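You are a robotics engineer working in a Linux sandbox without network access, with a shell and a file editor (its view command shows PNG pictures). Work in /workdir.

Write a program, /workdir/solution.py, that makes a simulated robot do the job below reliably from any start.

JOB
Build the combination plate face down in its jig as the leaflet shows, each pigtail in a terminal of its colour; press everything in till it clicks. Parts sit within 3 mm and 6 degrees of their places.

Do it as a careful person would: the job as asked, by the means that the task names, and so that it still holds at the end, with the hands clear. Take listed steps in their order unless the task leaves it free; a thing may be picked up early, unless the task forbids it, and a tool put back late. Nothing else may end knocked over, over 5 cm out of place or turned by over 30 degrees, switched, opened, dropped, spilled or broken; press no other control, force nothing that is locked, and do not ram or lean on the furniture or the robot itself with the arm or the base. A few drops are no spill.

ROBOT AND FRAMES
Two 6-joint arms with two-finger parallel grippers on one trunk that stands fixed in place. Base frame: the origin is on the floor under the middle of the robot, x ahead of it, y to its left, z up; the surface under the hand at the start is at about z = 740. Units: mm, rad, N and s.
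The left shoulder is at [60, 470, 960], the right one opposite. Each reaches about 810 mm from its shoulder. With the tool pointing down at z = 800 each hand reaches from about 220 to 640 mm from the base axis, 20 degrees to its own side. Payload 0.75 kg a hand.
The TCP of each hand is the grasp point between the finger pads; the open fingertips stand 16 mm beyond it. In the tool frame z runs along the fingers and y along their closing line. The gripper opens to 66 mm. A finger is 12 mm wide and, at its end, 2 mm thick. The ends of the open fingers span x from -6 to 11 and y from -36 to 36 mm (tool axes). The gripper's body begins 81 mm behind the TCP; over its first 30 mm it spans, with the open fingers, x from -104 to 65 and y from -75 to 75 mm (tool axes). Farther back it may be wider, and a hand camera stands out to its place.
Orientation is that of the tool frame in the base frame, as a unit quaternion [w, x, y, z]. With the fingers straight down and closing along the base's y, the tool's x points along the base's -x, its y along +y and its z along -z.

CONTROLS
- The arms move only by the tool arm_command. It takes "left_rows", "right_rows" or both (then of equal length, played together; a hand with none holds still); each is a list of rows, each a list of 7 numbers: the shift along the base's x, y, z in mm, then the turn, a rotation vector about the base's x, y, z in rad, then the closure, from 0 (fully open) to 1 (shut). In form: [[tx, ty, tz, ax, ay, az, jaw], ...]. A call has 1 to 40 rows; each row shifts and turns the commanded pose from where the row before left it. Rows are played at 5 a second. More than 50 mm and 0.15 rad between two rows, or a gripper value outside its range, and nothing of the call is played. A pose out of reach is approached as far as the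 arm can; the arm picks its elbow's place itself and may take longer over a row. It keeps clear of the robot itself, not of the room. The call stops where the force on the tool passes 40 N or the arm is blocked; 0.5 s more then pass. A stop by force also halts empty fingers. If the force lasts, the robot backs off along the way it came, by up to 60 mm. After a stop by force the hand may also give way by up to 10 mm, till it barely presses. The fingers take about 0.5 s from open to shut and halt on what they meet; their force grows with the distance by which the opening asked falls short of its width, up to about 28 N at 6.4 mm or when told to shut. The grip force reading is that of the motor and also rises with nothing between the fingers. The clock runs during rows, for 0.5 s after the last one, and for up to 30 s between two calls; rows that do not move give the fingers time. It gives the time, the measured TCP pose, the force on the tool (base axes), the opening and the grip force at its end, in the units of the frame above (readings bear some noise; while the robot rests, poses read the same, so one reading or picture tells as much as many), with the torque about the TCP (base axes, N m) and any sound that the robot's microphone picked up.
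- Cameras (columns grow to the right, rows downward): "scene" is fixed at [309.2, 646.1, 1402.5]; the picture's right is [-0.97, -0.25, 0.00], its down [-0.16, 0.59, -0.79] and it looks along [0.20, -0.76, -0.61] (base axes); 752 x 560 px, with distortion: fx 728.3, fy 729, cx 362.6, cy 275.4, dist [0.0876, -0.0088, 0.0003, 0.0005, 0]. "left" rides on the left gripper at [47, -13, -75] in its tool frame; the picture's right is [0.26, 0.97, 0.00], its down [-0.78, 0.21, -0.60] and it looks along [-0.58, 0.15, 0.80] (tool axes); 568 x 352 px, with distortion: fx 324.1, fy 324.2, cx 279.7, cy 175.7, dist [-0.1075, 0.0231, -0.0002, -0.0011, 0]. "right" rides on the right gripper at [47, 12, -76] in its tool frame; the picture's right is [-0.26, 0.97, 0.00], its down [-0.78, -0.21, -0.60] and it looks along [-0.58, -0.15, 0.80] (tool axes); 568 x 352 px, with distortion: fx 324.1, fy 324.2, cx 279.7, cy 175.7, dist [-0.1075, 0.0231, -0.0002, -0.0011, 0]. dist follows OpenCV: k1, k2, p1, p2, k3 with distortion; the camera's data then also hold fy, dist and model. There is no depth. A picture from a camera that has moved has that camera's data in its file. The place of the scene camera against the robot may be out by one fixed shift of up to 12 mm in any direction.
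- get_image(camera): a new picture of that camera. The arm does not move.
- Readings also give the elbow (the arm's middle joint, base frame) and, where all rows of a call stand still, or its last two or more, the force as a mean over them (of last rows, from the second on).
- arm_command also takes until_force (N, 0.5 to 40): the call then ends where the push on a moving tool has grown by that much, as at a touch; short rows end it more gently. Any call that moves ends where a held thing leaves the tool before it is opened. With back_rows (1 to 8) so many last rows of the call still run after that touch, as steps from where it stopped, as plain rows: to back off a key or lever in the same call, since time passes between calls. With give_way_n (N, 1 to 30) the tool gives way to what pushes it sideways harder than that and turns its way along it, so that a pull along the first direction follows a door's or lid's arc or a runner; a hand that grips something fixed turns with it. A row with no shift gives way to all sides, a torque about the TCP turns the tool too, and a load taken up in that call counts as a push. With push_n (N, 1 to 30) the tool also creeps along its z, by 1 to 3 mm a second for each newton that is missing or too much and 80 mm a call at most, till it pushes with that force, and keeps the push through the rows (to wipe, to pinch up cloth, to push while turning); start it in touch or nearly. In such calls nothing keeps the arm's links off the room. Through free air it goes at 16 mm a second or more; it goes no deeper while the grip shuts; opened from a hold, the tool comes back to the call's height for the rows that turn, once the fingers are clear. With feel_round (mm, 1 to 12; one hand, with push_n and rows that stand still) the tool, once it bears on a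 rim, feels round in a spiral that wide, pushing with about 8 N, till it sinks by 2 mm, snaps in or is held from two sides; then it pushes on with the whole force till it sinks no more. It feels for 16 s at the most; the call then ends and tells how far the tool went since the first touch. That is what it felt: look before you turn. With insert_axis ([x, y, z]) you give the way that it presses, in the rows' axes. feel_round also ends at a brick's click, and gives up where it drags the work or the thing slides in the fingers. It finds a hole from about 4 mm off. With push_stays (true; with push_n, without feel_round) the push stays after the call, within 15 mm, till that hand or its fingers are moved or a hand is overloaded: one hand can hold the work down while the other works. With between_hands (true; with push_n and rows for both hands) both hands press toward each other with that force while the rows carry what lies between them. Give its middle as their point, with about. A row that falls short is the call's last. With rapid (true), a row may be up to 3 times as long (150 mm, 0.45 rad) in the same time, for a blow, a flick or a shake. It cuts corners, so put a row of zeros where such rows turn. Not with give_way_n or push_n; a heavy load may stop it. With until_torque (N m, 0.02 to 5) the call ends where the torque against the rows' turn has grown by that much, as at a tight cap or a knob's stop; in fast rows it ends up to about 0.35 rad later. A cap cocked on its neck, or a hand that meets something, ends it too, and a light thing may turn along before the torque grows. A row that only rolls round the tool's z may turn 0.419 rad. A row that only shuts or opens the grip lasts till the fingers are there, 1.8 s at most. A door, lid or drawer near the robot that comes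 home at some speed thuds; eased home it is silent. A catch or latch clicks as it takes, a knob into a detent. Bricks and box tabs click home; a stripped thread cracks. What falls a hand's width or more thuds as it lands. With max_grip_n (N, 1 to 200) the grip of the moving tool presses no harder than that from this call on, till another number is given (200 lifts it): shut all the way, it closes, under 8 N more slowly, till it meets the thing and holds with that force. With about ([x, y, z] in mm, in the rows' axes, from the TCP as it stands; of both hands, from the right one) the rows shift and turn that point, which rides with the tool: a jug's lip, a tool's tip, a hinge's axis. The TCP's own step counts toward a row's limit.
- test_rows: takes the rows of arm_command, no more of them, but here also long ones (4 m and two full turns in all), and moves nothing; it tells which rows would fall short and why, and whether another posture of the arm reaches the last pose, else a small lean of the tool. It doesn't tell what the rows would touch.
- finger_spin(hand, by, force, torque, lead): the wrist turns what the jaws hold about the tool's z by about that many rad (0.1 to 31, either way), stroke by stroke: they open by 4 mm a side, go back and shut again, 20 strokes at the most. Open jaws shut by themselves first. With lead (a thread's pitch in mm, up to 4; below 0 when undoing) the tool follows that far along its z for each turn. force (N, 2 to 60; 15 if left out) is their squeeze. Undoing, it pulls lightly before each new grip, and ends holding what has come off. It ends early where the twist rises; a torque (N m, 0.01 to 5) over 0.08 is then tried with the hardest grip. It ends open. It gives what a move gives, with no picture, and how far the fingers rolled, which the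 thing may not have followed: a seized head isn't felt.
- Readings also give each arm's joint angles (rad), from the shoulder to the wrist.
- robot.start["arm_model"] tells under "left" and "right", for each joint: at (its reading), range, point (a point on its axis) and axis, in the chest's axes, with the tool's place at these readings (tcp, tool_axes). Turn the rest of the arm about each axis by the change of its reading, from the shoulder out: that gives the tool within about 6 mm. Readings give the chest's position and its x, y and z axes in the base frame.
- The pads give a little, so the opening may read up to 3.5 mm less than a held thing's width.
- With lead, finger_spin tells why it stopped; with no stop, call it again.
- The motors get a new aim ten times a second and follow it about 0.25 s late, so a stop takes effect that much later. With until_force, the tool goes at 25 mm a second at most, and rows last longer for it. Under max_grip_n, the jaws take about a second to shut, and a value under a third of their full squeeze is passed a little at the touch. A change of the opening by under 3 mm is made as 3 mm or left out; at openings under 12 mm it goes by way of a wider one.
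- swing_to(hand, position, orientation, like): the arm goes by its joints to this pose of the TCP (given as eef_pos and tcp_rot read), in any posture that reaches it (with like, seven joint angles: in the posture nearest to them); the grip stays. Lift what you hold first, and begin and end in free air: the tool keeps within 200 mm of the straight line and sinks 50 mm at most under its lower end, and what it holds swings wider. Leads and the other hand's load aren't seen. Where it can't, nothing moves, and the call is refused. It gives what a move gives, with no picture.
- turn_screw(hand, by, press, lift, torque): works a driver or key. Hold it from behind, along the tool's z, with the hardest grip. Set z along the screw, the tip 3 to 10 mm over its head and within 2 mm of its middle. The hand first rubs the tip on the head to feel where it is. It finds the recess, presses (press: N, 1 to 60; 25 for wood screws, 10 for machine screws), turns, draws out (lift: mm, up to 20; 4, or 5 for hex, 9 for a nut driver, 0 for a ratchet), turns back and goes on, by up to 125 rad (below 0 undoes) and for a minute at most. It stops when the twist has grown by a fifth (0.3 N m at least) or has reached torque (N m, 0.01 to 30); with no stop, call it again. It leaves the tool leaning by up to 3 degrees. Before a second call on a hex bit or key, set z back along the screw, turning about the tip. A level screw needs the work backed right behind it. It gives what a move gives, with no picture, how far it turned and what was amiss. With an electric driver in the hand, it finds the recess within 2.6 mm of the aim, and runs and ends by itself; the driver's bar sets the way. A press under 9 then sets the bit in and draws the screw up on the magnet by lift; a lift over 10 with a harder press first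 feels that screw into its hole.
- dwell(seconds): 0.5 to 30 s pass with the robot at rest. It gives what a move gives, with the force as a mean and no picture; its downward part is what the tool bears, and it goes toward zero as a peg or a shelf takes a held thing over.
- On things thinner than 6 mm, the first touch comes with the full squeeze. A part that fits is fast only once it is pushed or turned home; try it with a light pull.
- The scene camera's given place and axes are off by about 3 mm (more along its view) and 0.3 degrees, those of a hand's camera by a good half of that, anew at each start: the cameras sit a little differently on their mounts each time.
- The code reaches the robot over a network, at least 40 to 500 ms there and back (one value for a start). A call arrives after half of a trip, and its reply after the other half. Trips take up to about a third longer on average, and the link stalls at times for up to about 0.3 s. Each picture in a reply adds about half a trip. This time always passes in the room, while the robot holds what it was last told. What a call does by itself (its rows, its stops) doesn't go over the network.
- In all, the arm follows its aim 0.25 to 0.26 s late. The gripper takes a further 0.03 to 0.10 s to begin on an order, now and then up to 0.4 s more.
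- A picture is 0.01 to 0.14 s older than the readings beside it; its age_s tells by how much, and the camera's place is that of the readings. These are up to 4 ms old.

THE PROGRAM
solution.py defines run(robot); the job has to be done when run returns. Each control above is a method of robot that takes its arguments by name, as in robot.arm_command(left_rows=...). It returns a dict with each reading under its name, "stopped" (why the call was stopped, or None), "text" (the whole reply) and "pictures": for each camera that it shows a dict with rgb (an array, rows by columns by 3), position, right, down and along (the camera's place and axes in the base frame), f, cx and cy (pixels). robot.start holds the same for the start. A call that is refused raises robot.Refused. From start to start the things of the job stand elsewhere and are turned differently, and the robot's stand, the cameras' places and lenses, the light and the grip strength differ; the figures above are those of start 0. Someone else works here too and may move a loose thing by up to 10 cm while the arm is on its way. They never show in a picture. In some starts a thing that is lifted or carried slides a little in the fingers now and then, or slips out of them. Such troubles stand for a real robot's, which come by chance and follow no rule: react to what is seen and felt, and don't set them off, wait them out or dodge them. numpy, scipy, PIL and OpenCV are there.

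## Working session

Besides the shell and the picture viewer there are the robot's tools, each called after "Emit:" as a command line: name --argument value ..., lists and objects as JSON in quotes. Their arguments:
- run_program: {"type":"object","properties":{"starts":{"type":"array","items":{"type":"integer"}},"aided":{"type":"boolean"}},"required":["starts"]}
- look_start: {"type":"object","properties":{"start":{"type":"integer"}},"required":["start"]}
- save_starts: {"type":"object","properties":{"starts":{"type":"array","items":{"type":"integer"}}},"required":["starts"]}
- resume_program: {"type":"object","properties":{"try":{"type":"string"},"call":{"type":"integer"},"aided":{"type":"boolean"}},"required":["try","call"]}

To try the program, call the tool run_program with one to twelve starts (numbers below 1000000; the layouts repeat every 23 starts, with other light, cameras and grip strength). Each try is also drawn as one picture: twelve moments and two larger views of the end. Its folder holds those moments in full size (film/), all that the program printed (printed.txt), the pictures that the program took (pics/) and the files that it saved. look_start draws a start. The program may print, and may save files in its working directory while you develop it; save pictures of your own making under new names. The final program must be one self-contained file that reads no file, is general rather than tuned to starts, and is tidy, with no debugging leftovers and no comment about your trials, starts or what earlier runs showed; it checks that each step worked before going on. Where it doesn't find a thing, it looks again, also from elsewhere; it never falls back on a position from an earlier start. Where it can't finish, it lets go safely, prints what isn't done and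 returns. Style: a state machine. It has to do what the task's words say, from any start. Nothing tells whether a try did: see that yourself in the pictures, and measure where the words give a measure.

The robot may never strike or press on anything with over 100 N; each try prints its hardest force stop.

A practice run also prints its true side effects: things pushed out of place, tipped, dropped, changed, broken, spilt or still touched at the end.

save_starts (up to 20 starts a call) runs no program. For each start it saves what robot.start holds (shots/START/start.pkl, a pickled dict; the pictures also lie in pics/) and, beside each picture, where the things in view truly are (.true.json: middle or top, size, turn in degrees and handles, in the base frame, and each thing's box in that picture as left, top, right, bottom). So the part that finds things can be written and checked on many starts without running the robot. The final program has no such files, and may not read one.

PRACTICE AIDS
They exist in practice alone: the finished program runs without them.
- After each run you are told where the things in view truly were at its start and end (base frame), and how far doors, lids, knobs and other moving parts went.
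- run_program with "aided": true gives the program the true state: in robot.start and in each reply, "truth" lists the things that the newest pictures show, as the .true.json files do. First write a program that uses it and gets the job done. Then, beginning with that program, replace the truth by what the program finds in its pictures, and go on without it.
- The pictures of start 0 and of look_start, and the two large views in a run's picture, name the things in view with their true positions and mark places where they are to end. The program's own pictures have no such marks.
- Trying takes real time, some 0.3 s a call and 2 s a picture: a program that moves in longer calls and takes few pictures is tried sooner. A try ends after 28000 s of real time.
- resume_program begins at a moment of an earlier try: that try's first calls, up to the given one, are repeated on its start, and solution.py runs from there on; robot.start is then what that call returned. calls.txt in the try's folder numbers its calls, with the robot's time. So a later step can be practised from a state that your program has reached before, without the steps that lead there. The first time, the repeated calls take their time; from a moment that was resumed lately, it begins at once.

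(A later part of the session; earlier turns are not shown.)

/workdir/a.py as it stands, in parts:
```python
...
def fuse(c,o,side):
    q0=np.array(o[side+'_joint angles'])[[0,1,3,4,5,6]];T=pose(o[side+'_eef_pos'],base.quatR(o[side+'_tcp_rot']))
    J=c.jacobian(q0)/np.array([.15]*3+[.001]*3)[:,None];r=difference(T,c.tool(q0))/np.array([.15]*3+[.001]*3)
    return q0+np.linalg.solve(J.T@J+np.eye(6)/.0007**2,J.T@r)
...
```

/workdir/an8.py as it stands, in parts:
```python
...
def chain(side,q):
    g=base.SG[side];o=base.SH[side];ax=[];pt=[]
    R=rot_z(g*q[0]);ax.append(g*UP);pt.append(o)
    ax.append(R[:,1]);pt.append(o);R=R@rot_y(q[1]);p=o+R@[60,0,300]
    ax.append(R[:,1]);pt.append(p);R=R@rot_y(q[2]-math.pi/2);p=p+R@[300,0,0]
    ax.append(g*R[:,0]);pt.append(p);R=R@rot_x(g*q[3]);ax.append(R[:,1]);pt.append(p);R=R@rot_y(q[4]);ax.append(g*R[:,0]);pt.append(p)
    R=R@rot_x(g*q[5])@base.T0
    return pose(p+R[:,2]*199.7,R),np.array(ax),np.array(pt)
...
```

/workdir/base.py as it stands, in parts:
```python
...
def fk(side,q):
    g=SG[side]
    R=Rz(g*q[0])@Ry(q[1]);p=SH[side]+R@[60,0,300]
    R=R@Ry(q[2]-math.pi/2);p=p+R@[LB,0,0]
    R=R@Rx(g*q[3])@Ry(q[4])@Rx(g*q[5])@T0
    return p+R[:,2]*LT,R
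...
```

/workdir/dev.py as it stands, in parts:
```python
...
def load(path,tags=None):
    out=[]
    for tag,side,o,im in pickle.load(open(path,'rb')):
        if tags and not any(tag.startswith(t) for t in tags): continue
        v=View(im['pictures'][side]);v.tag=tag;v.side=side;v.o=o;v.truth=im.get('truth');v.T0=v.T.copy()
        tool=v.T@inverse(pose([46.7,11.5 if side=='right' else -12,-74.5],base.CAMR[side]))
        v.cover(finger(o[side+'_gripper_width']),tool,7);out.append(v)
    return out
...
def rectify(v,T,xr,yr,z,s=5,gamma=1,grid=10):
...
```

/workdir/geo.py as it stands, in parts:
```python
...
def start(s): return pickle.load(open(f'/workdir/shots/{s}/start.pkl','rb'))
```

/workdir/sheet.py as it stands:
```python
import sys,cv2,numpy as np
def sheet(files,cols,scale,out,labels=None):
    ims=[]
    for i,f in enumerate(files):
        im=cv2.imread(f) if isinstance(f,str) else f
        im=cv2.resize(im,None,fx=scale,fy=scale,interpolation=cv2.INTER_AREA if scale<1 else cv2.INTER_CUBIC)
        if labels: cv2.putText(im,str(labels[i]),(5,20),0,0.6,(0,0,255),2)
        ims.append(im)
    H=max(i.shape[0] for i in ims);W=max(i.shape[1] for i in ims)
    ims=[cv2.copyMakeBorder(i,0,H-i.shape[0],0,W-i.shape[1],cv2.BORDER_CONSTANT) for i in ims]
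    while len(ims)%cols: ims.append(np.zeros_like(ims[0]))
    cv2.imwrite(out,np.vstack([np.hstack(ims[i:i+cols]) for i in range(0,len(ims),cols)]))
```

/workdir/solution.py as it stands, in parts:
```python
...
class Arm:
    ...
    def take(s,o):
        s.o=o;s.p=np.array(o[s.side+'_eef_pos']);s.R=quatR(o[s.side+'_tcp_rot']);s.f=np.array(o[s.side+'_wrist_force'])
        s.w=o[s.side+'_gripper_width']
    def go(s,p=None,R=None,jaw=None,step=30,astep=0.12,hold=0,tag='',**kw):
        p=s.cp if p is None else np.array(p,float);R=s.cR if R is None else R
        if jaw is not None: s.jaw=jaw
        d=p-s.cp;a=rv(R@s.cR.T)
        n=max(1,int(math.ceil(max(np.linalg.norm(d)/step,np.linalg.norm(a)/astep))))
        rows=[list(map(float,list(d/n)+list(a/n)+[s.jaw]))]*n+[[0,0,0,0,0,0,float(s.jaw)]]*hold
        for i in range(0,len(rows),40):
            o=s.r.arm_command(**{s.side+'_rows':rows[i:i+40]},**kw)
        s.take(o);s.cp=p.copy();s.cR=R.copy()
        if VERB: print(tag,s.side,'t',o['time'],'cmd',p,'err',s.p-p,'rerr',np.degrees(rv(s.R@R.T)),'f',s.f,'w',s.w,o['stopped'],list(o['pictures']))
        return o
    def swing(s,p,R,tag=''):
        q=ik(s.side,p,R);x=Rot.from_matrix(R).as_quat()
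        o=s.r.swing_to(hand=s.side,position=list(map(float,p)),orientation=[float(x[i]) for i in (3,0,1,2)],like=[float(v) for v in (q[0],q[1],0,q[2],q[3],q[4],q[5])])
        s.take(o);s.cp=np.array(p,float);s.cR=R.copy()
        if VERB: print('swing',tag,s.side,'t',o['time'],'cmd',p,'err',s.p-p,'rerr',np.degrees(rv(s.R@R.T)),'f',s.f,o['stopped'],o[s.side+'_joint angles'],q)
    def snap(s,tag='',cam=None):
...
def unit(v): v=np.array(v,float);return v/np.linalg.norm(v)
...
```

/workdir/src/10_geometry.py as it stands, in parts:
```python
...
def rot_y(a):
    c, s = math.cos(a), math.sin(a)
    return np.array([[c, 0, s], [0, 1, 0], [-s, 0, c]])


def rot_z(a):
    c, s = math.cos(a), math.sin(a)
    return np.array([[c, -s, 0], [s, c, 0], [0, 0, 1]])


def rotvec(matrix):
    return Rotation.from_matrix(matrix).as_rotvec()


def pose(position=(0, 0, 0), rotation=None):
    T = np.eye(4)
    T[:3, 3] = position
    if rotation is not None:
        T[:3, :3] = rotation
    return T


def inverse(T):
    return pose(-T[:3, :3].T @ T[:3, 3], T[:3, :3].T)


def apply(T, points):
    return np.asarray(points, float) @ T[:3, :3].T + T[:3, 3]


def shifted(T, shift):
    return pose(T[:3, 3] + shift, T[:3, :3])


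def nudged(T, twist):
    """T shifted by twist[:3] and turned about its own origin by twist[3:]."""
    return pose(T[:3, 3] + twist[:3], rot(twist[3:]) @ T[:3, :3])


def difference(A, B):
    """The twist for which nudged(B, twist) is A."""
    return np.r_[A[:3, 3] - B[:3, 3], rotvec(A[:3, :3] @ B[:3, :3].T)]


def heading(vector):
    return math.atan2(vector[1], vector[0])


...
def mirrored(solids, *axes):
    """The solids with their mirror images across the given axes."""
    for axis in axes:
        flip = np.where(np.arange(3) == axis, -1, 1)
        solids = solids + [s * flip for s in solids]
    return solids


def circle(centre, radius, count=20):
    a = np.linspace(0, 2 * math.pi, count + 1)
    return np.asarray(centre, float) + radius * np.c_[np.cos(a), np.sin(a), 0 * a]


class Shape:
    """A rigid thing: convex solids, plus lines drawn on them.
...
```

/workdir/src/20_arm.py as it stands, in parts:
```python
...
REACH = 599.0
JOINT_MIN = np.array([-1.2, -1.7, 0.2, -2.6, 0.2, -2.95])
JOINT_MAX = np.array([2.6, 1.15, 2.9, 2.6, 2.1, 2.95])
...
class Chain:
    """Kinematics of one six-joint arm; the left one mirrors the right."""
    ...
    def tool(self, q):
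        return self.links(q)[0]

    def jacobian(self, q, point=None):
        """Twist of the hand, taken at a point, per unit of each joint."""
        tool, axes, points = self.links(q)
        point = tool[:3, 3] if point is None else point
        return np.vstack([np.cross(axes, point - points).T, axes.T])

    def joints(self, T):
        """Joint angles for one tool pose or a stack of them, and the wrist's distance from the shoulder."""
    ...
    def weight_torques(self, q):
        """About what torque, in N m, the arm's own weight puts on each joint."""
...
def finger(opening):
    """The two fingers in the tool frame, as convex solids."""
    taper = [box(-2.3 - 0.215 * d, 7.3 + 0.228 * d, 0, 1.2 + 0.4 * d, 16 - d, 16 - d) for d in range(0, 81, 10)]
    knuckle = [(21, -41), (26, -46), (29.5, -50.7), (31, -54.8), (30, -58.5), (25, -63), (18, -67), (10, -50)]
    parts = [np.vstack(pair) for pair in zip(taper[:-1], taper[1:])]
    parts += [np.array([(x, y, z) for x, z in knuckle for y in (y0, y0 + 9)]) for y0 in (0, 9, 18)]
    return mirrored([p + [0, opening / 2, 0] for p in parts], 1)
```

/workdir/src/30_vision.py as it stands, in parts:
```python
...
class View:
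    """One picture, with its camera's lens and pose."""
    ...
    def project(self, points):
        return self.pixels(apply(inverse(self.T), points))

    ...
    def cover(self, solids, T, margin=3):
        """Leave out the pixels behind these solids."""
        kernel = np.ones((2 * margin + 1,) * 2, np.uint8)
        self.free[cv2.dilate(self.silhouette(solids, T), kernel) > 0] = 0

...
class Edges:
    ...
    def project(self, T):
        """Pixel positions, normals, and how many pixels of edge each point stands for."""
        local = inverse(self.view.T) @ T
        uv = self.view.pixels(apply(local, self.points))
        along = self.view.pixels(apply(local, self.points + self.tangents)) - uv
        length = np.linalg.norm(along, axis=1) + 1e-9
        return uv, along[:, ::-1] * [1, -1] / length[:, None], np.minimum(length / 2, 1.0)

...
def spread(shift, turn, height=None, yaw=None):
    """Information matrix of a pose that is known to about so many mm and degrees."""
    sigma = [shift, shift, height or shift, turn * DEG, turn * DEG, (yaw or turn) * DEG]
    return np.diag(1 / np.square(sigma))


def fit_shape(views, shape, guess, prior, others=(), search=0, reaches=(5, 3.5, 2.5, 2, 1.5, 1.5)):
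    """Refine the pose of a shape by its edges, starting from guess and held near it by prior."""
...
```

```bash
cd /workdir; cat >> a.py <<'E'
print()
st,side=5,'right'
L=pickle.load(open(f'runs/006_start{st}/log.pkl','rb'));c=Chain(side);prev=None
for tag,qc,o in L[:30]+L[60:90]:
    p,R=base.fk(side,qc[side]);cmd=c.joints(pose(p,R))[0];q=fuse(c,o,side)
    print(tag.ljust(5),''.join('0+-'[int(s)] for s in np.sign(np.round(cmd-prev,3))) if prev is not None else '      ',((q-cmd)*1000).round(0).astype(int),(c.tool(q)[:3,3]-p).round(1),o[side+'_wrist_force']);prev=cmd
E
python3 a.py | tail -60
```

```text
big          [ -4  48  14   0 -14  -8] [ -0.7  -2.7 -32.4] [13.0, 3.8, -0.6]
dwell 000000 [ -4  47  16   0 -15  -8] [ -1.1  -2.8 -32.9] [13.2, 3.9, -0.6]
dwell 000000 [ -4  47  16   0 -15  -8] [ -1.1  -2.8 -32.9] [13.4, 5.2, -0.9]
small -+---- [ 4 37 26  2 -4 -1] [ -6.7   0.4 -31. ] [-0.8, 0.1, -2.2]
small -+---- [ 1 27 14 -1  6  0] [ -4.7  -0.9 -21.4] [-5.3, -2.0, -2.8]
small -+---- [ 1 17 16  8 -2 -4] [ -3.8   0.6 -15.7] [1.2, 0.8, -0.4]
small -+---- [ 0  7 14  4  3  1] [-3.9 -0.1 -9.4] [-10.8, -2.7, -0.8]
small -+---- [ 0 12  8  7  7 -1] [ -3.7   0.3 -10.4] [-11.9, -3.6, -1.2]
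small -+---- [ 3  7 17 -1 -5  2] [ -3.2   0.5 -10. ] [-9.4, -2.8, -1.2]
small -+---- [ 1 12  6  4  2 -2] [-2.2  0.8 -9.3] [-0.2, 0.3, 1.4]
small -+---- [ 1 15 -1 -1 10  1] [-2.1 -0.2 -9.7] [-2.4, -0.6, 0.7]
small -+---- [ 0 11  8  5  6 -3] [ -3.3   0.3 -10.2] [-11.1, -3.1, 0.1]
big   -+---- [ 1  9 12  5  9  3] [ -4.6   0.9 -10.8] [-12.5, -2.8, 0.4]
dwell 000000 [ 1  9 11  4  7  3] [ -4.2   0.7 -10.7] [-10.0, -1.7, 1.0]
dwell 000000 [ 1  9 11  4  7  3] [ -4.2   0.7 -10.7] [-10.1, -1.1, 1.0]
small +-++++ [-4 18  1 -4 -1 -2] [ -0.4  -3.2 -12.3] [4.1, 1.1, 1.7]
small +-++++ [-3 29  8 -7 -6  0] [ -1.5  -3.7 -21.2] [9.3, 0.9, 1.0]
small +-++++ [ -4  38  12   0 -11  -4] [ -2.   -3.2 -28.3] [7.9, 0.4, -0.8]
small +-++++ [-3 48  3 -2 -5 -2] [ -1.7  -2.4 -31.6] [13.4, 2.6, 0.3]
small +-++++ [-5 50 10 -4 -7 -2] [ -2.6  -4.3 -35. ] [15.0, 1.8, -1.1]
small +-++++ [ -3  51  10  -9 -10   1] [ -2.1  -4.3 -35.3] [14.9, 3.2, -0.9]
small +-++++ [-5 56  2 -1  3 -4] [ -2.9  -4.1 -36. ] [7.9, 2.1, -2.9]
small +-++++ [-3 46 14 -6 -5  0] [ -3.6  -3.8 -33.8] [2.3, -0.6, -2.9]
small +-++++ [-4 50  6 -1 -6  0] [ -1.6  -3.2 -33.2] [14.4, 3.9, -1.6]
rand  -+--++ [ 0  6 16  7 -3 -6] [-4.   0.8 -9.4] [-9.4, -0.9, -0.6]
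rand  +-++-- [-2 56  1 -1  3  3] [ -3.6  -2.  -35.3] [15.4, 3.9, -0.6]
rand  ++-+-+ [-4  4 16 -1  4 -4] [-3.4 -3.5 -9.3] [-13.5, -3.4, -0.3]
rand  --+++- [ 2 53 -2 -3  1 -1] [ -3.1  -0.  -32.8] [14.7, 4.1, -1.2]
rand  -++-++ [  0   3   5  -2 -10  -3] [ 0.3 -0.7 -3.2] [0.5, 0.8, 1.3]
rand  +----- [-5 53 13  5  6  1] [ -6.4  -3.9 -38.2] [3.5, 1.1, -3.8]
big   +-+-++ [ -5  42 -12   0  -4  -5] [  5.3   0.4 -12. ] [6.9, 2.0, 0.3]
dwell 000000 [ -4  41 -11   1  -4  -3] [  4.8   0.8 -12.1] [8.0, 2.9, -1.0]
dwell 000000 [ -4  41 -11   1  -4  -3] [  4.8   0.8 -12.1] [8.0, 2.1, -0.1]
small -+---- [ 0 31 -1  9  5  1] [ -0.6   1.6 -11.7] [1.8, 1.2, -0.9]
small -+---- [ 4 21  9  3  9  1] [ -3.8   0.5 -10.9] [-1.6, -0.7, -2.3]
small -+---- [ 1 12 10  6  6 -7] [-3.9 -0.  -8. ] [-4.4, -1.2, -1.9]
small -+---- [ 4  2 11  6  9  2] [-5.   0.8 -4.7] [-6.3, -1.5, -1.5]
small -+---- [ 2  3 13  7  7 -2] [-5.1  0.2 -5.7] [-6.6, -1.7, -1.2]
small -+---- [ 3  1 15  6  5  6] [-5.3  0.6 -5.6] [-6.9, -1.6, -0.8]
small -+---- [ 4  0 16  7  4  2] [-5.5  1.3 -5.5] [-7.5, -2.0, -1.7]
small -+---- [ 1  1 15  9  5  4] [-5.3  0.4 -5.8] [-7.3, -1.6, -1.3]
small -+---- [ 5  3 13  1  9  5] [-5.4  0.6 -5.6] [-6.1, -1.8, -0.9]
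big   -+---- [ 5  4 14  6  9  6] [-5.3  1.7 -7.3] [-7.4, -0.2, -0.3]
dwell 000000 [ 3  6 12  5  8  6] [-4.7  1.2 -7.6] [-7.4, -0.6, 0.0]
dwell 000000 [ 3  6 12  5  8  6] [-4.7  1.2 -7.6] [-8.3, -0.4, -1.4]
small +-++++ [-4 17  2  2 -2 -3] [ 0.4 -1.6 -8.3] [1.1, -0.2, 0.9]
small +-++++ [-2 27  1 -2 -6 -4] [  1.7  -0.5 -12. ] [5.5, 0.4, 0.6]
small +-++++ [ -3  36   7  -1 -10   1] [  1.1  -0.8 -18. ] [8.2, 1.7, -0.5]
small +-++++ [-3 39  7 -3 -8  3] [  1.1  -1.2 -18.9] [9.2, 1.4, -0.3]
small +-++++ [-7 44  0  5 -7 -6] [  2.5  -1.7 -18.9] [8.8, 1.5, -0.6]
small +-++++ [ -3  37   3  -3 -10  -6] [  2.3  -1.1 -16.4] [8.3, 1.7, -0.8]
small +-++++ [-2 39 -1  1 -4 -1] [  2.1  -0.2 -16.2] [8.5, 1.5, -0.3]
small +-++++ [ 0 35  1 -1  0  2] [  0.8  -0.1 -15. ] [6.7, 2.1, -1.2]
small +-++++ [-4 35 -2  5  1 -7] [  1.3  -0.4 -14.2] [8.9, 2.1, 0.1]
rand  -++--- [ 3  1 -2  6  4 -2] [-0.7  2.2 -0.3] [1.3, 0.7, 2.9]
rand  +--+++ [ -6  37  19   0 -12  -4] [ -0.9  -2.6 -20.7] [1.5, -0.2, -4.1]
rand  -+++-+ [ 5  7  0  3  0 -1] [-0.3  2.2 -2.9] [1.2, 1.2, 3.0]
rand  +----- [-6 42 -1 13 12 -3] [  0.2  -0.9 -19.7] [0.5, 0.3, -3.3]
rand  -+--+- [ 5  2 14  1 -3  5] [-2.8  2.  -5.7] [-8.5, -1.5, -2.9]
rand  ++++++ [-4  3  6  0 -6 -5] [-0.2 -1.8 -3. ] [-2.5, -1.4, 1.1]
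```

```bash
cd /workdir
cat > src/40_motion.py <<'E'


# ---------------------------------------------------------------------------
# Moving one arm.
# ---------------------------------------------------------------------------

# A joint rests this far (rad) from its command: it sags under weight and trails by its friction.
SAG = np.array([0.0, 3.3, 2.0, 11.0, 8.0, 0.0]) * 1e-3
FRICTION = np.array([2.8, 10.0, 6.0, 2.8, 5.0, 2.3]) * 1e-3
FRICTION_PER_TORQUE = np.array([0.0, 1.4, 0.0, 0.0, 0.0, 0.0]) * 1e-3
STIFFNESS = np.array([300.0, 265.0, 227.0, 60.0, 60.0, 30.0]) * 1e3
SEVEN = [0, 1, 3, 4, 5, 6]


def between(A, B, step, turn=0.1):
    """Poses along the straight way from A to B, without A."""
    twist = difference(B, A)
    count = max(1, math.ceil(max(np.linalg.norm(twist[:3]) / step, np.linalg.norm(twist[3:]) / turn)))
    return [nudged(A, twist * k / count) for k in range(1, count + 1)]


class Arm:
    """One arm. Poses given to it and taken from it are true poses, not those that it reads."""

    def __init__(self, robot, side):
        self.robot, self.side, self.chain = robot, side, Chain(side)
        self.offsets, self.base = np.zeros(6), np.eye(4)
        self.read(robot.start)
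        self.given_mount = inverse(self.chain.tool(self.q)) @ View(robot.start['pictures'][side]).T
        self.mount = self.given_mount
        self.direction = np.zeros(6)
        self.command = self.q - self.lag(self.q)
        self.in_step = False
        self.jaw = 0.0

    def read(self, reply):
        side = self.side
        q = np.array(reply[side + '_joint angles'])[SEVEN]
        w, x, y, z = reply[side + '_tcp_rot']
        self.q = self.fuse(q, pose(reply[side + '_eef_pos'], Rotation.from_quat([x, y, z, w]).as_matrix()))
        self.opening = reply[side + '_gripper_width']
        self.force = np.array(reply[side + '_wrist_force'])
        self.reply = reply

    def fuse(self, q, T):
        """The joint angles that agree best with a reading of the joints and one of the pose."""
        scale = np.array([0.15] * 3 + [0.001] * 3)
        J = self.chain.jacobian(q) / scale[:, None]
        return q + np.linalg.solve(J.T @ J + np.eye(6) / 0.0007 ** 2, J.T @ (difference(T, self.chain.tool(q)) / scale))

    def tool(self, q=None):
        return self.base @ self.chain.tool((self.q if q is None else q) + self.offsets)

    def joints(self, T):
        return self.chain.joints(inverse(self.base) @ T)[0] - self.offsets

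    def reaches(self, T, spare=0.0):
        q, distance = self.chain.joints(inverse(self.base) @ T)
        return (distance < REACH - spare) & ((q > JOINT_MIN) & (q < JOINT_MAX)).all(-1)

    def lag(self, q):
        torques = self.chain.weight_torques(q)
        return SAG * torques - self.direction * (FRICTION + FRICTION_PER_TORQUE * np.abs(torques))

    def play(self, commands, hold=0, **options):
        """Send joint commands as rows; return what was heard on the way."""
        rows, T = [], self.chain.tool(self.command)
        for command in commands:
            for step in between(T, self.chain.tool(command), 48, 0.14):
                rows.append([float(v) for v in difference(step, T)] + [self.jaw])
                T = step
            self.command = command
        rows += [[0.0] * 6 + [self.jaw]] * hold
        for first in range(0, len(rows), 40):
            self.read(self.robot.arm_command(**{self.side + '_rows': rows[first:first + 40]}, **options))
            if self.reply['stopped'] or 'out of reach' in self.reply['text']:
                self.in_step = False
                break

    def follow(self, path, hold=0, **options):
        """Go through these joint angles, allowing for sag and friction."""
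        commands, last = [], self.q
        for q in path:
            moves = np.abs(q - last) > 0.0015
            self.direction = np.where(moves, np.sign(q - last), self.direction)
            last = np.where(moves, q, last)
            commands.append(q - self.lag(q))
        self.play(commands, hold, **options)

    def go(self, T, step=25.0, hold=0, **options):
        self.follow([self.joints(way) for way in between(self.tool(), T, step)], hold, **options)

    def swing(self, q):
        """Go to these joint angles by an absolute order, which puts the command in step again."""
        self.direction = np.sign(q - self.q)
        self.command = q - self.lag(q)
        T = self.chain.tool(self.command)
        x, y, z, w = Rotation.from_matrix(T[:3, :3]).as_quat()
        self.read(self.robot.swing_to(hand=self.side, position=T[:3, 3].tolist(), orientation=[w, x, y, z],
                                      like=np.insert(self.command, 2, 0.0).tolist()))
        self.in_step = True

    def look(self):
        view = View(self.robot.get_image(camera=self.side)['pictures'][self.side])
        view.arm, view.q = self, self.fuse(self.q, view.T @ inverse(self.given_mount))
        view.T = self.tool(view.q) @ self.mount
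        view.cover(finger(self.opening), self.tool(view.q), 7)
        return view


class Calibration:
    """Finds the jig's pose, and each arm's joint offsets, footing and camera mount, from views of the jig."""

    ARM_SPREAD = np.r_[1.0 * DEG, 0.5 * DEG, 0.5 * DEG, [2.5 * DEG] * 3, [2.0] * 3, [0.17 * DEG] * 3,
                       [1.0] * 3, [0.3 * DEG] * 3]
    JIG_SPREAD = np.array([30.0, 30.0, 0.3, 0.1 * DEG, 0.1 * DEG, 10 * DEG])
    FLOOR = np.diag(np.square([0.25] * 3 + [0.001] * 3))

    def __init__(self, arms, jig):
        self.arms, self.first_jig, self.jig = arms, jig, jig
        self.x = np.zeros(18 * len(arms) + 6)
        self.seen = []

    def add(self, view, fit):
        covariance = 4 * np.linalg.inv(fit.information + spread(10, 5)) + self.FLOOR
        self.seen.append((view.arm, view.q, inverse(view.T) @ fit.T, np.linalg.inv(np.linalg.cholesky(covariance))))

    def count(self, arm):
        return sum(seen[0] is arm for seen in self.seen)

    def solve(self):
        prior = np.diag(1 / np.square(np.r_[np.tile(self.ARM_SPREAD, len(self.arms)), self.JIG_SPREAD]))
        for tolerance in (100, 100, 10, 5, 5):
            H, g = prior.copy(), -prior @ self.x
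            for arm, q, relative, whiten in self.seen:
                miss, J = self._miss(arm, q, relative)
                miss, J = whiten @ miss, whiten @ J
                trust = 1 / (1 + miss @ miss / tolerance ** 2)
                H += trust * J.T @ J
                g -= trust * J.T @ miss
            self.x += np.linalg.solve(H, g)
            self.jig = nudged(self.first_jig, self.x[-6:])
            for arm, x in zip(self.arms, self.x[:-6].reshape(-1, 18)):
                arm.offsets = x[:6].copy()
                arm.mount = nudged(arm.given_mount, x[6:12])
                arm.base = nudged(pose(arm.chain.shoulder), x[12:]) @ pose(-arm.chain.shoulder)

    def _miss(self, arm, q, relative):
        tool = arm.tool(q)
        camera = tool @ arm.mount
        seen = camera @ relative
        point = seen[:3, 3]

        def rigid(axes, pivot):
            return np.block([[axes, np.cross(axes.T, point - pivot).T], [np.zeros((3, 3)), axes]])

        J = np.zeros((6, len(self.x)))
        first = 18 * self.arms.index(arm)
        J[:, first:first + 18] = np.hstack([arm.chain.jacobian(q + arm.offsets, point),
                                            rigid(tool[:3, :3], camera[:3, 3]), rigid(np.eye(3), arm.chain.shoulder)])
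        J[:, -6:] = -np.eye(6)
        return difference(seen, self.jig), J
E
cat > src/35_shapes.py <<'E'


# ---------------------------------------------------------------------------
# The things of the job, each in its own frame.
# ---------------------------------------------------------------------------

JIG_TOP = 756.0


def jig_shape():
    """Origin: the middle of the board's top; y along its length."""
    section = [(0, 0), (10, 0), (10, 9.7), (2.3, 9.7), (0, 4.5)]
    side = np.array([(40.1 + u, y, z) for u, z in section for y in (30, 54)])
    end = np.array([(x, 59.75 + u, z) for u, z in section for x in (-22, 22)])
    return Shape([box(-62, 62, -85, 85, -16, 0)] + mirrored([side], 0, 1) + mirrored([end], 1),
                 mirrored([circle((52, 77, 2.4), 3.5, 12)], 0, 1))


JIG = jig_shape()
E
cat > exp.py <<'E'

import pickle
np.set_printoptions(precision=2,suppress=True,linewidth=200)
DOWN=np.diag([-1.,1,-1])
LOG=[]
def keep(tag,v,**kw):
    LOG.append(dict(tag=tag,side=v.arm.side,rgb=v.rgb.astype(np.uint8),focal=v.focal,centre=v.centre,dist=v.dist,T=v.T,q=v.q,tool=v.arm.tool(v.q),opening=v.arm.opening,**kw))
def dump(): pickle.dump(LOG,open('log.pkl','wb'))
def lean(az,t,roll): return rot_z(az)@rot_y(-t)@DOWN@rot_z(roll)
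def view_poses(arm,target,rng,n,J,dist=(170,240),zmin=800,side=0.9,steep=-0.55):
    P=[]
    for k in range(3000):
        a0=heading(target-arm.chain.shoulder)
        R=lean(a0+rng.uniform(-side,side),rng.uniform(0,45)*DEG,rng.uniform(-2.9,2.9));C=R@arm.mount[:3,:3];v=C[:,2]
        if v[2]>steep: continue
        d=rng.uniform(*dist)
        p=target-v*d+C[:,1]*d*0.12-R@arm.mount[:3,3];T=pose(p,R);q=arm.joints(T)
        if not arm.reaches(T) or abs(q[3])>1.2 or q[4]<0.3: continue
        B=apply(T,[[x,y,z] for x in (-110,65) for y in (-75,75) for z in (-81,-150)]+[[0,-36,16],[0,36,16]])
        if B[:,2].min()<zmin or ((B-[J[0]+200,0,740])@[-0.855,0,0.52]).min()<25: continue
        if B[(B[:,1]<J[1]-40)&(B[:,0]>J[0]-40),2].min(initial=1000)<850: continue
        P.append((q[5],T))
        if len(P)==n: break
    return [T for _,T in sorted(P,key=lambda b:b[0])]
def hop(a,T,h=40):
    up=np.array([0,0,h*1.]);up[:2]=unit(a.chain.shoulder[:2]-T[:2,3])*8
    a.swing(a.joints(shifted(T,up)));a.go(T,hold=2)
def home(a): a.swing(a.joints(pose([330,-350*a.chain.sign,1000],DOWN)))
def calibrate(robot,n=10):
    A=[Arm(robot,'right'),Arm(robot,'left')]
    b=[t for t in robot.start['truth'] if t['name']=='blue pigtail'][0]['centre']
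    cal=Calibration(A,pose([b[0]-61,b[1]+138,756.]));rng=np.random.default_rng(0);views=[]
    for a in A: home(a)
    for a in A:
        for T in view_poses(a,cal.jig[:3,3],rng,n,cal.jig[:3,3]):
            hop(a,T);v=a.look();best=None;views.append(v)
            for k in range(6):
                g=cal.jig if k==0 else nudged(cal.jig,np.r_[rng.normal(size=3)*3,rng.normal(size=3)*.02])
                f=fit_shape([v],JIG,g,spread(6,2),search=30 if cal.count(a)<2 else 10,reaches=(8,6,4,3,2,2));f=fit_shape([v],JIG,f.T,spread(10,5),reaches=(2,1.5,1.5,1.5))
                if best is None or f.support>best.support: best=f
                if f.support>0.66: break
            d=difference(best.T,cal.jig)
            if VERB: print(a.side,'%.2f'%best.support,d[:3],d[3:]/DEG)
            if best.support>0.55: cal.add(v,best);cal.solve()
            a.go(shifted(a.tool(),[0,0,40]))
        home(a)
    for v in views: v.T=v.arm.tool(v.q)@v.arm.mount;keep('jig',v,J=cal.jig)
    for a in A: print(a.side,a.offsets/DEG,a.mount[:3,3],difference(a.base@pose(a.chain.shoulder),pose(a.chain.shoulder))*[1,1,1,57,57,57])
    print('jig',cal.jig[:3,3],rotvec(cal.jig[:3,:3])/DEG)
    return A,cal
E
cat > e1.py <<'E'
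VERB=True
def run(robot):
    A,cal=calibrate(robot);rng=np.random.default_rng(1);J=cal.jig[:3,3]
    tr={t['name']:t for t in robot.start['truth']}
    for name,a,c in (('plate',A[0],[313,-52,744]),('socket',A[0],[311,-208,751]),('frame',A[1],[558,168,761]),('switch',A[0],[624,-107,751]),('block',A[0],[530,-215,780])):
        for T in view_poses(a,np.array(c,float),rng,7,J,dist=(125,170) if name in('socket','switch') else (150,210),zmin=790,side=3 if c[0]<400 else 1,steep=-0.45):
            hop(a,T,60);keep(name,a.look());a.go(shifted(a.tool(),[0,0,60]))
        home(a)
    dump()
E
cat > build.sh <<'E'
#!/bin/sh
# usage: build.sh [extra files]  -> solution.py
cd /workdir; cat src/*.py "$@" > solution.py; python3 -m py_compile solution.py
E
chmod +x build.sh; ./build.sh exp.py e1.py
```

```text
(no output)
```

Emit:
run_program --starts '[0]' --aided true

```text
start 0: the program ran to its end; ended at 242 s after 201 calls; force stops 0; side effects: none; picture: runs/008_start0/film.png
truly, at the start (base frame, mm): white face plate middle [313.0, -52.0, 744.0], turned 64.0 degrees; black module frame middle [558.0, 168.0, 761.0], turned -129.0 degrees; white socket module middle [311.0, -208.0, 751.0], turned 84.0 degrees; cream switch module middle [624.0, -107.0, 751.0], turned 88.0 degrees; grey bell push module middle [628.0, -34.0, 751.0], turned 68.0 degrees; blue pigtail middle [548.0, -168.0, 788.0], turned -90.0 degrees; green pigtail middle [549.0, -200.0, 788.0], turned -90.0 degrees; red pigtail middle [511.0, -167.0, 788.0], turned -90.0 degrees; black pigtail middle [548.0, -232.0, 788.0], turned -90.0 degrees; brown pigtail middle [511.0, -198.0, 788.0], turned -90.0 degrees; yellow pigtail middle [547.0, -264.0, 788.0], turned -90.0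 degrees; white pigtail middle [512.0, -232.0, 788.0], turned -90.0 degrees; third blue terminal lever middle [443.0, -364.0, 776.0], turned to 60.0 degrees (shut 0.0, open 60.0); third orange terminal lever middle [460.0, -356.0, 776.0], turned to 60.0 degrees (shut 0.0, open 60.0); second blue terminal lever middle [452.0, -382.0, 776.0], turned to 60.0 degrees (shut 0.0, open 60.0); second orange terminal lever middle [469.0, -374.0, 776.0], turned to 60.0 degrees (shut 0.0, open 60.0)
truly, at the end (base frame, mm): white face plate middle [313.0, -52.0, 744.0], turned 64.0 degrees; black module frame middle [558.0, 168.0, 761.0], turned -129.0 degrees; cream switch module middle [624.0, -107.0, 751.0], turned 88.0 degrees; grey bell push module middle [628.0, -34.0, 751.0], turned 68.0 degrees; blue pigtail middle [548.0, -168.0, 788.0], turned -90.0 degrees; green pigtail middle [549.0, -200.0, 788.0], turned -90.0 degrees; red pigtail middle [511.0, -167.0, 788.0], turned -90.0 degrees; black pigtail middle [548.0, -232.0, 788.0], turned -90.0 degrees; brown pigtail middle [511.0, -198.0, 788.0], turned -90.0 degrees; yellow pigtail middle [547.0, -264.0, 788.0], turned -90.0 degrees; white pigtail middle [512.0, -232.0, 788.0], turned -90.0 degrees; third blue terminal lever middle [443.0, -364.0, 776.0], turned to 60.0 degrees (shut 0.0, open 60.0); second blue terminal lever middle [452.0, -382.0, 776.0], turned to 60.0 degrees (shut 0.0, open 60.0); third orange terminal lever middle [460.0, -356.0, 776.0], turned to 60.0 degrees (shut 0.0, open 60.0); first blue terminal lever middle [460.0, -399.0, 776.0], turned to 60.0 degrees (shut 0.0, open 60.0); second orange terminal lever middle [469.0, -374.0, 776.0], turned to 60.0 degrees (shut 0.0, open 60.0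)
truly, parts that move: third blue terminal lever turns from 0 (shut) to 60 (open) degrees: 60 at the start, 60 to 60 on the way, 60 at the end; third orange terminal lever turns from 0 (shut) to 60 (open) degrees: 60 at the start, 60 to 60 on the way, 60 at the end; second blue terminal lever turns from 0 (shut) to 60 (open) degrees: 60 at the start, 60 to 60 on the way, 60 at the end; second orange terminal lever turns from 0 (shut) to 60 (open) degrees: 60 at the start, 60 to 60 on the way, 60 at the end; first blue terminal lever turns from 0 (shut) to 60 (open) degrees: 60 at the start, 60 to 60 on the way, 60 at the end; first orange terminal lever turns from 0 (shut) to 60 (open) degrees: 60 at the start, 60 to 60 on the way, 60 at the end
right 0.72 [5.92 7.96 5.48] [-0.17 -2.8   2.1 ]
right 0.70 [-1.9  -0.22 -0.76] [ 0.   -0.21 -0.11]
right 0.76 [-0.76  0.28 -0.16] [-0.01  0.01  0.08]
right 0.81 [-0.51  0.29 -0.38] [-0.12  0.23  0.03]
right 0.74 [-0.26 -0.09 -0.2 ] [-0.09 -0.25 -0.03]
right 0.78 [-0.22  0.48  0.  ] [-0.22  0.02  0.02]
right 0.78 [-0.05  0.31 -0.28] [-0.05  0.05  0.01]
right 0.72 [0.12 0.3  0.08] [ 0.01  0.21 -0.05]
right 0.72 [-0.05  0.23 -0.3 ] [ 0.06  0.1  -0.04]
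right 0.74 [-0.01  0.05  0.01] [ 0.05  0.03 -0.  ]
left 0.70 [  8.42 -11.71   2.12] [-1.92  0.07  2.31]
left 0.75 [ 0.31 -1.4  -0.06] [ 0.08 -0.06  0.17]
left 0.75 [ 0.13  0.43 -0.49] [ 0.18  0.11 -0.03]
left 0.80 [ 0.35 -0.19  0.04] [-0.07 -0.14  0.02]
left 0.78 [-0.11 -0.08 -0.12] [0.14 0.1  0.01]
left 0.81 [-0.16  0.19  0.3 ] [0.21 0.14 0.08]
left 0.79 [ 0.13 -0.02  0.3 ] [-0.04  0.22 -0.12]
left 0.77 [0.3  0.15 0.02] [0.13 0.22 0.  ]
left 0.73 [-0.04 -0.1   0.17] [ 0.03  0.2  -0.02]
left 0.76 [-0.04  0.11  0.25] [-0.01 -0.28  0.07]
right [-0.8  -0.22  0.28  2.2   1.79  0.16] [ 47.5   11.59 -73.79] [ 0.07 -0.46 -0.11  0.25  0.18 -0.07]
left [ 0.29 -0.01  0.05 -0.75  1.1  -2.38] [ 48.88 -12.8  -76.28] [-0.06  0.46 -0.17  0.05  0.07 -0.03]
jig [484.77 -29.79 756.03] [-0.03 -0.01 -0.14]
```

```bash
cd /workdir; cat >> dev.py <<'E'
def mkview(d):
    T=d['T'];v=View(dict(rgb=d['rgb'],f=d['focal'][0],fy=d['focal'][1],cx=d['centre'][0],cy=d['centre'][1],dist=d['dist'],position=T[:3,3],right=T[:3,0],down=T[:3,1],along=T[:3,2]))
    v.d=d;v.tag=d['tag']
    if d.get('tool') is not None: v.cover(finger(d['opening']),d['tool'],4)
    return v
def load2(path,tags=None):
    return [mkview(d) for d in pickle.load(open(path,'rb')) if 'rgb' in d and (not tags or any(d['tag'].startswith(t) for t in tags))]
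def crop(v,p,r,scale=4,gamma=1):
    uv=v.project(np.array(p,float));d=np.linalg.norm(v.T[:3,3]-p);k=r*v.focal[0]/d
    M=np.array([[1,0,k-uv[0]],[0,1,k-uv[1]]])*(r*scale/k)
    im=cv2.warpAffine(v.rgb[:,:,::-1],M,(int(2*r*scale),)*2,flags=cv2.INTER_CUBIC)
    return (255*(np.clip(im,0,255)/255)**gamma).astype(np.uint8)
E
cat > a.py <<'E'
from dev import *
V=load2('runs/008_start0/log.pkl')
ims=[crop(v,[311,-208,751],38,5,1.6) for v in V if v.tag=='socket']+[crop(v,[624,-107,751],38,5,1.4) for v in V if v.tag=='switch']
sheet(ims,5,1,'v/a.png')
ims=[crop(v,[558,168,761],75,4,0.55) for v in V if v.tag=='frame'][:6]
sheet(ims,3,1,'v/b.png')
E
python3 a.py
```

```text
(no output)
```

View /workdir/v/a.png

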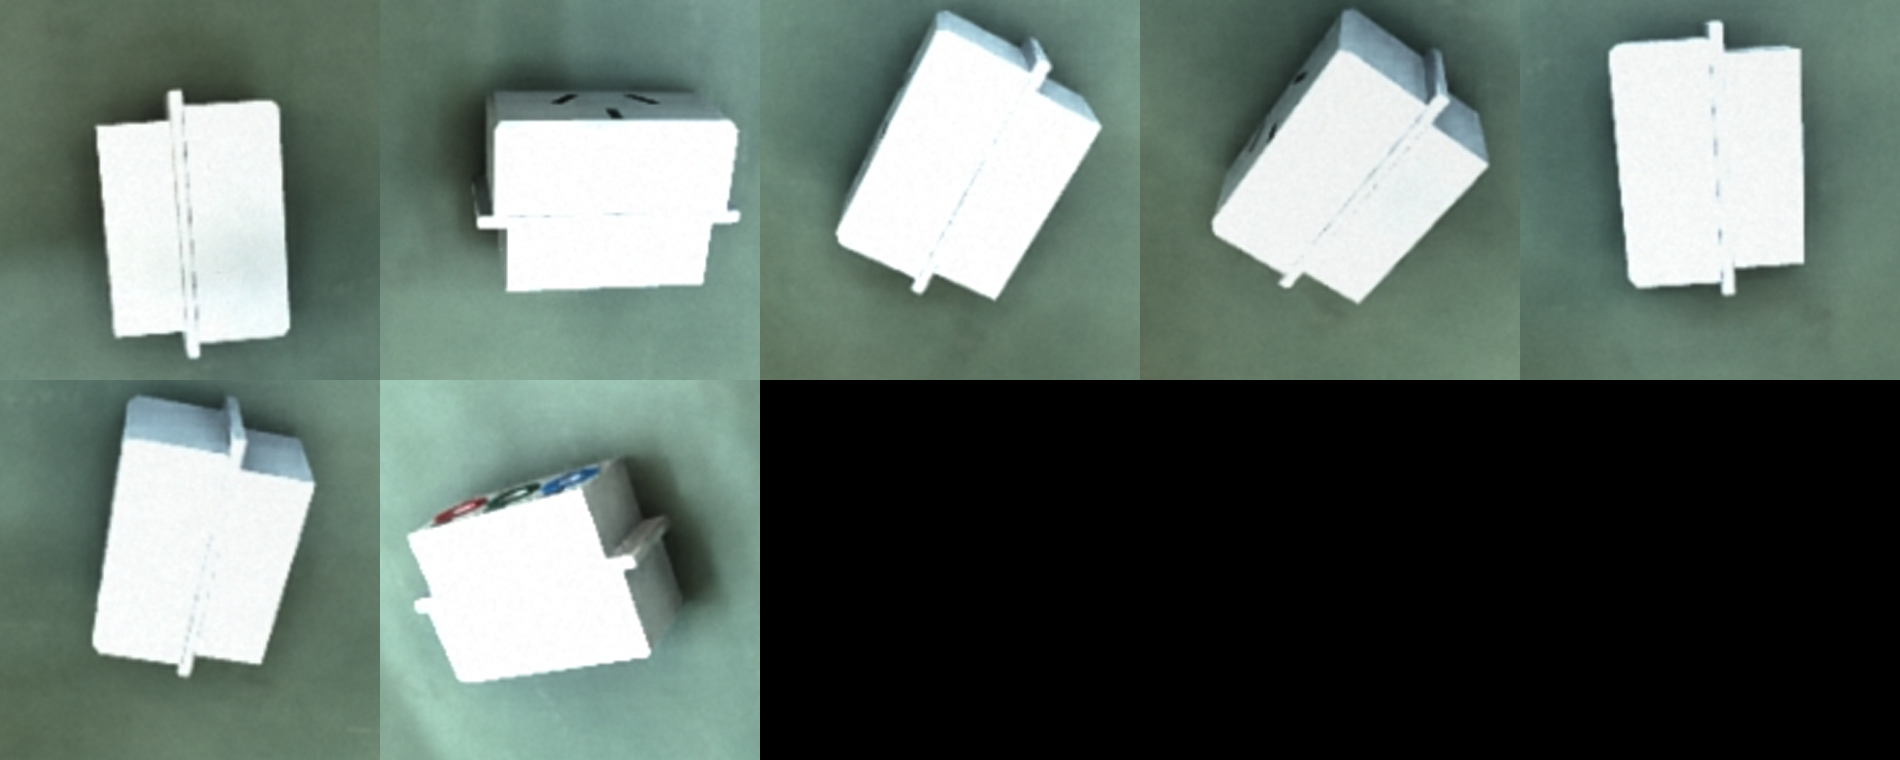

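View /workdir/v/b.png

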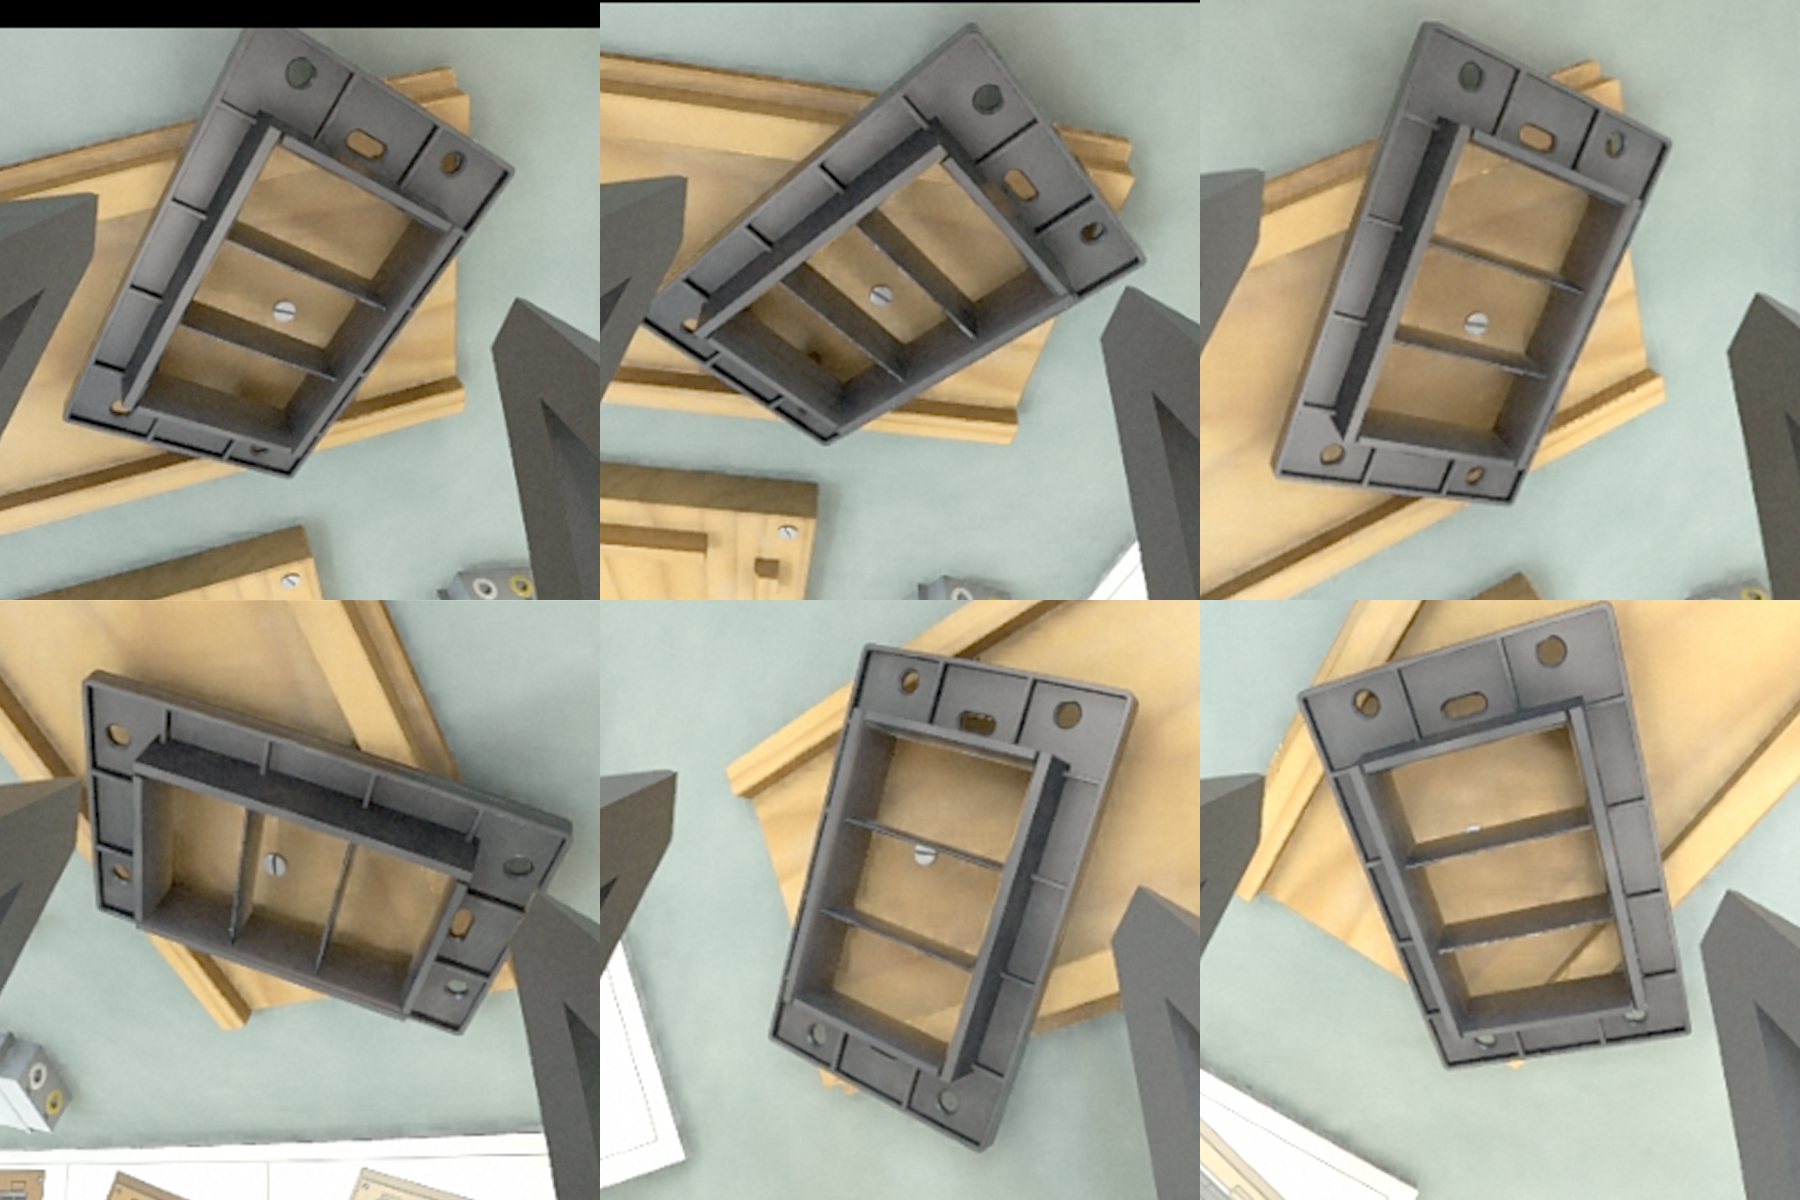

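```bash
cd /workdir; cat > a.py <<'E'
from dev import *
V=load2('runs/008_start0/log.pkl')
F=[v for v in V if v.tag=='frame'];T=pose([557,169.5,753],rot_z((-129-90)*DEG))
ims=[rectify(F[i],T,(-42,42),(-62,62),z,6,0.55) for i,z in ((4,3),(4,16),(2,3),(2,16))]
sheet(ims,4,1,'v/b.png')
E
python3 a.py
```

```text
(no output)
```

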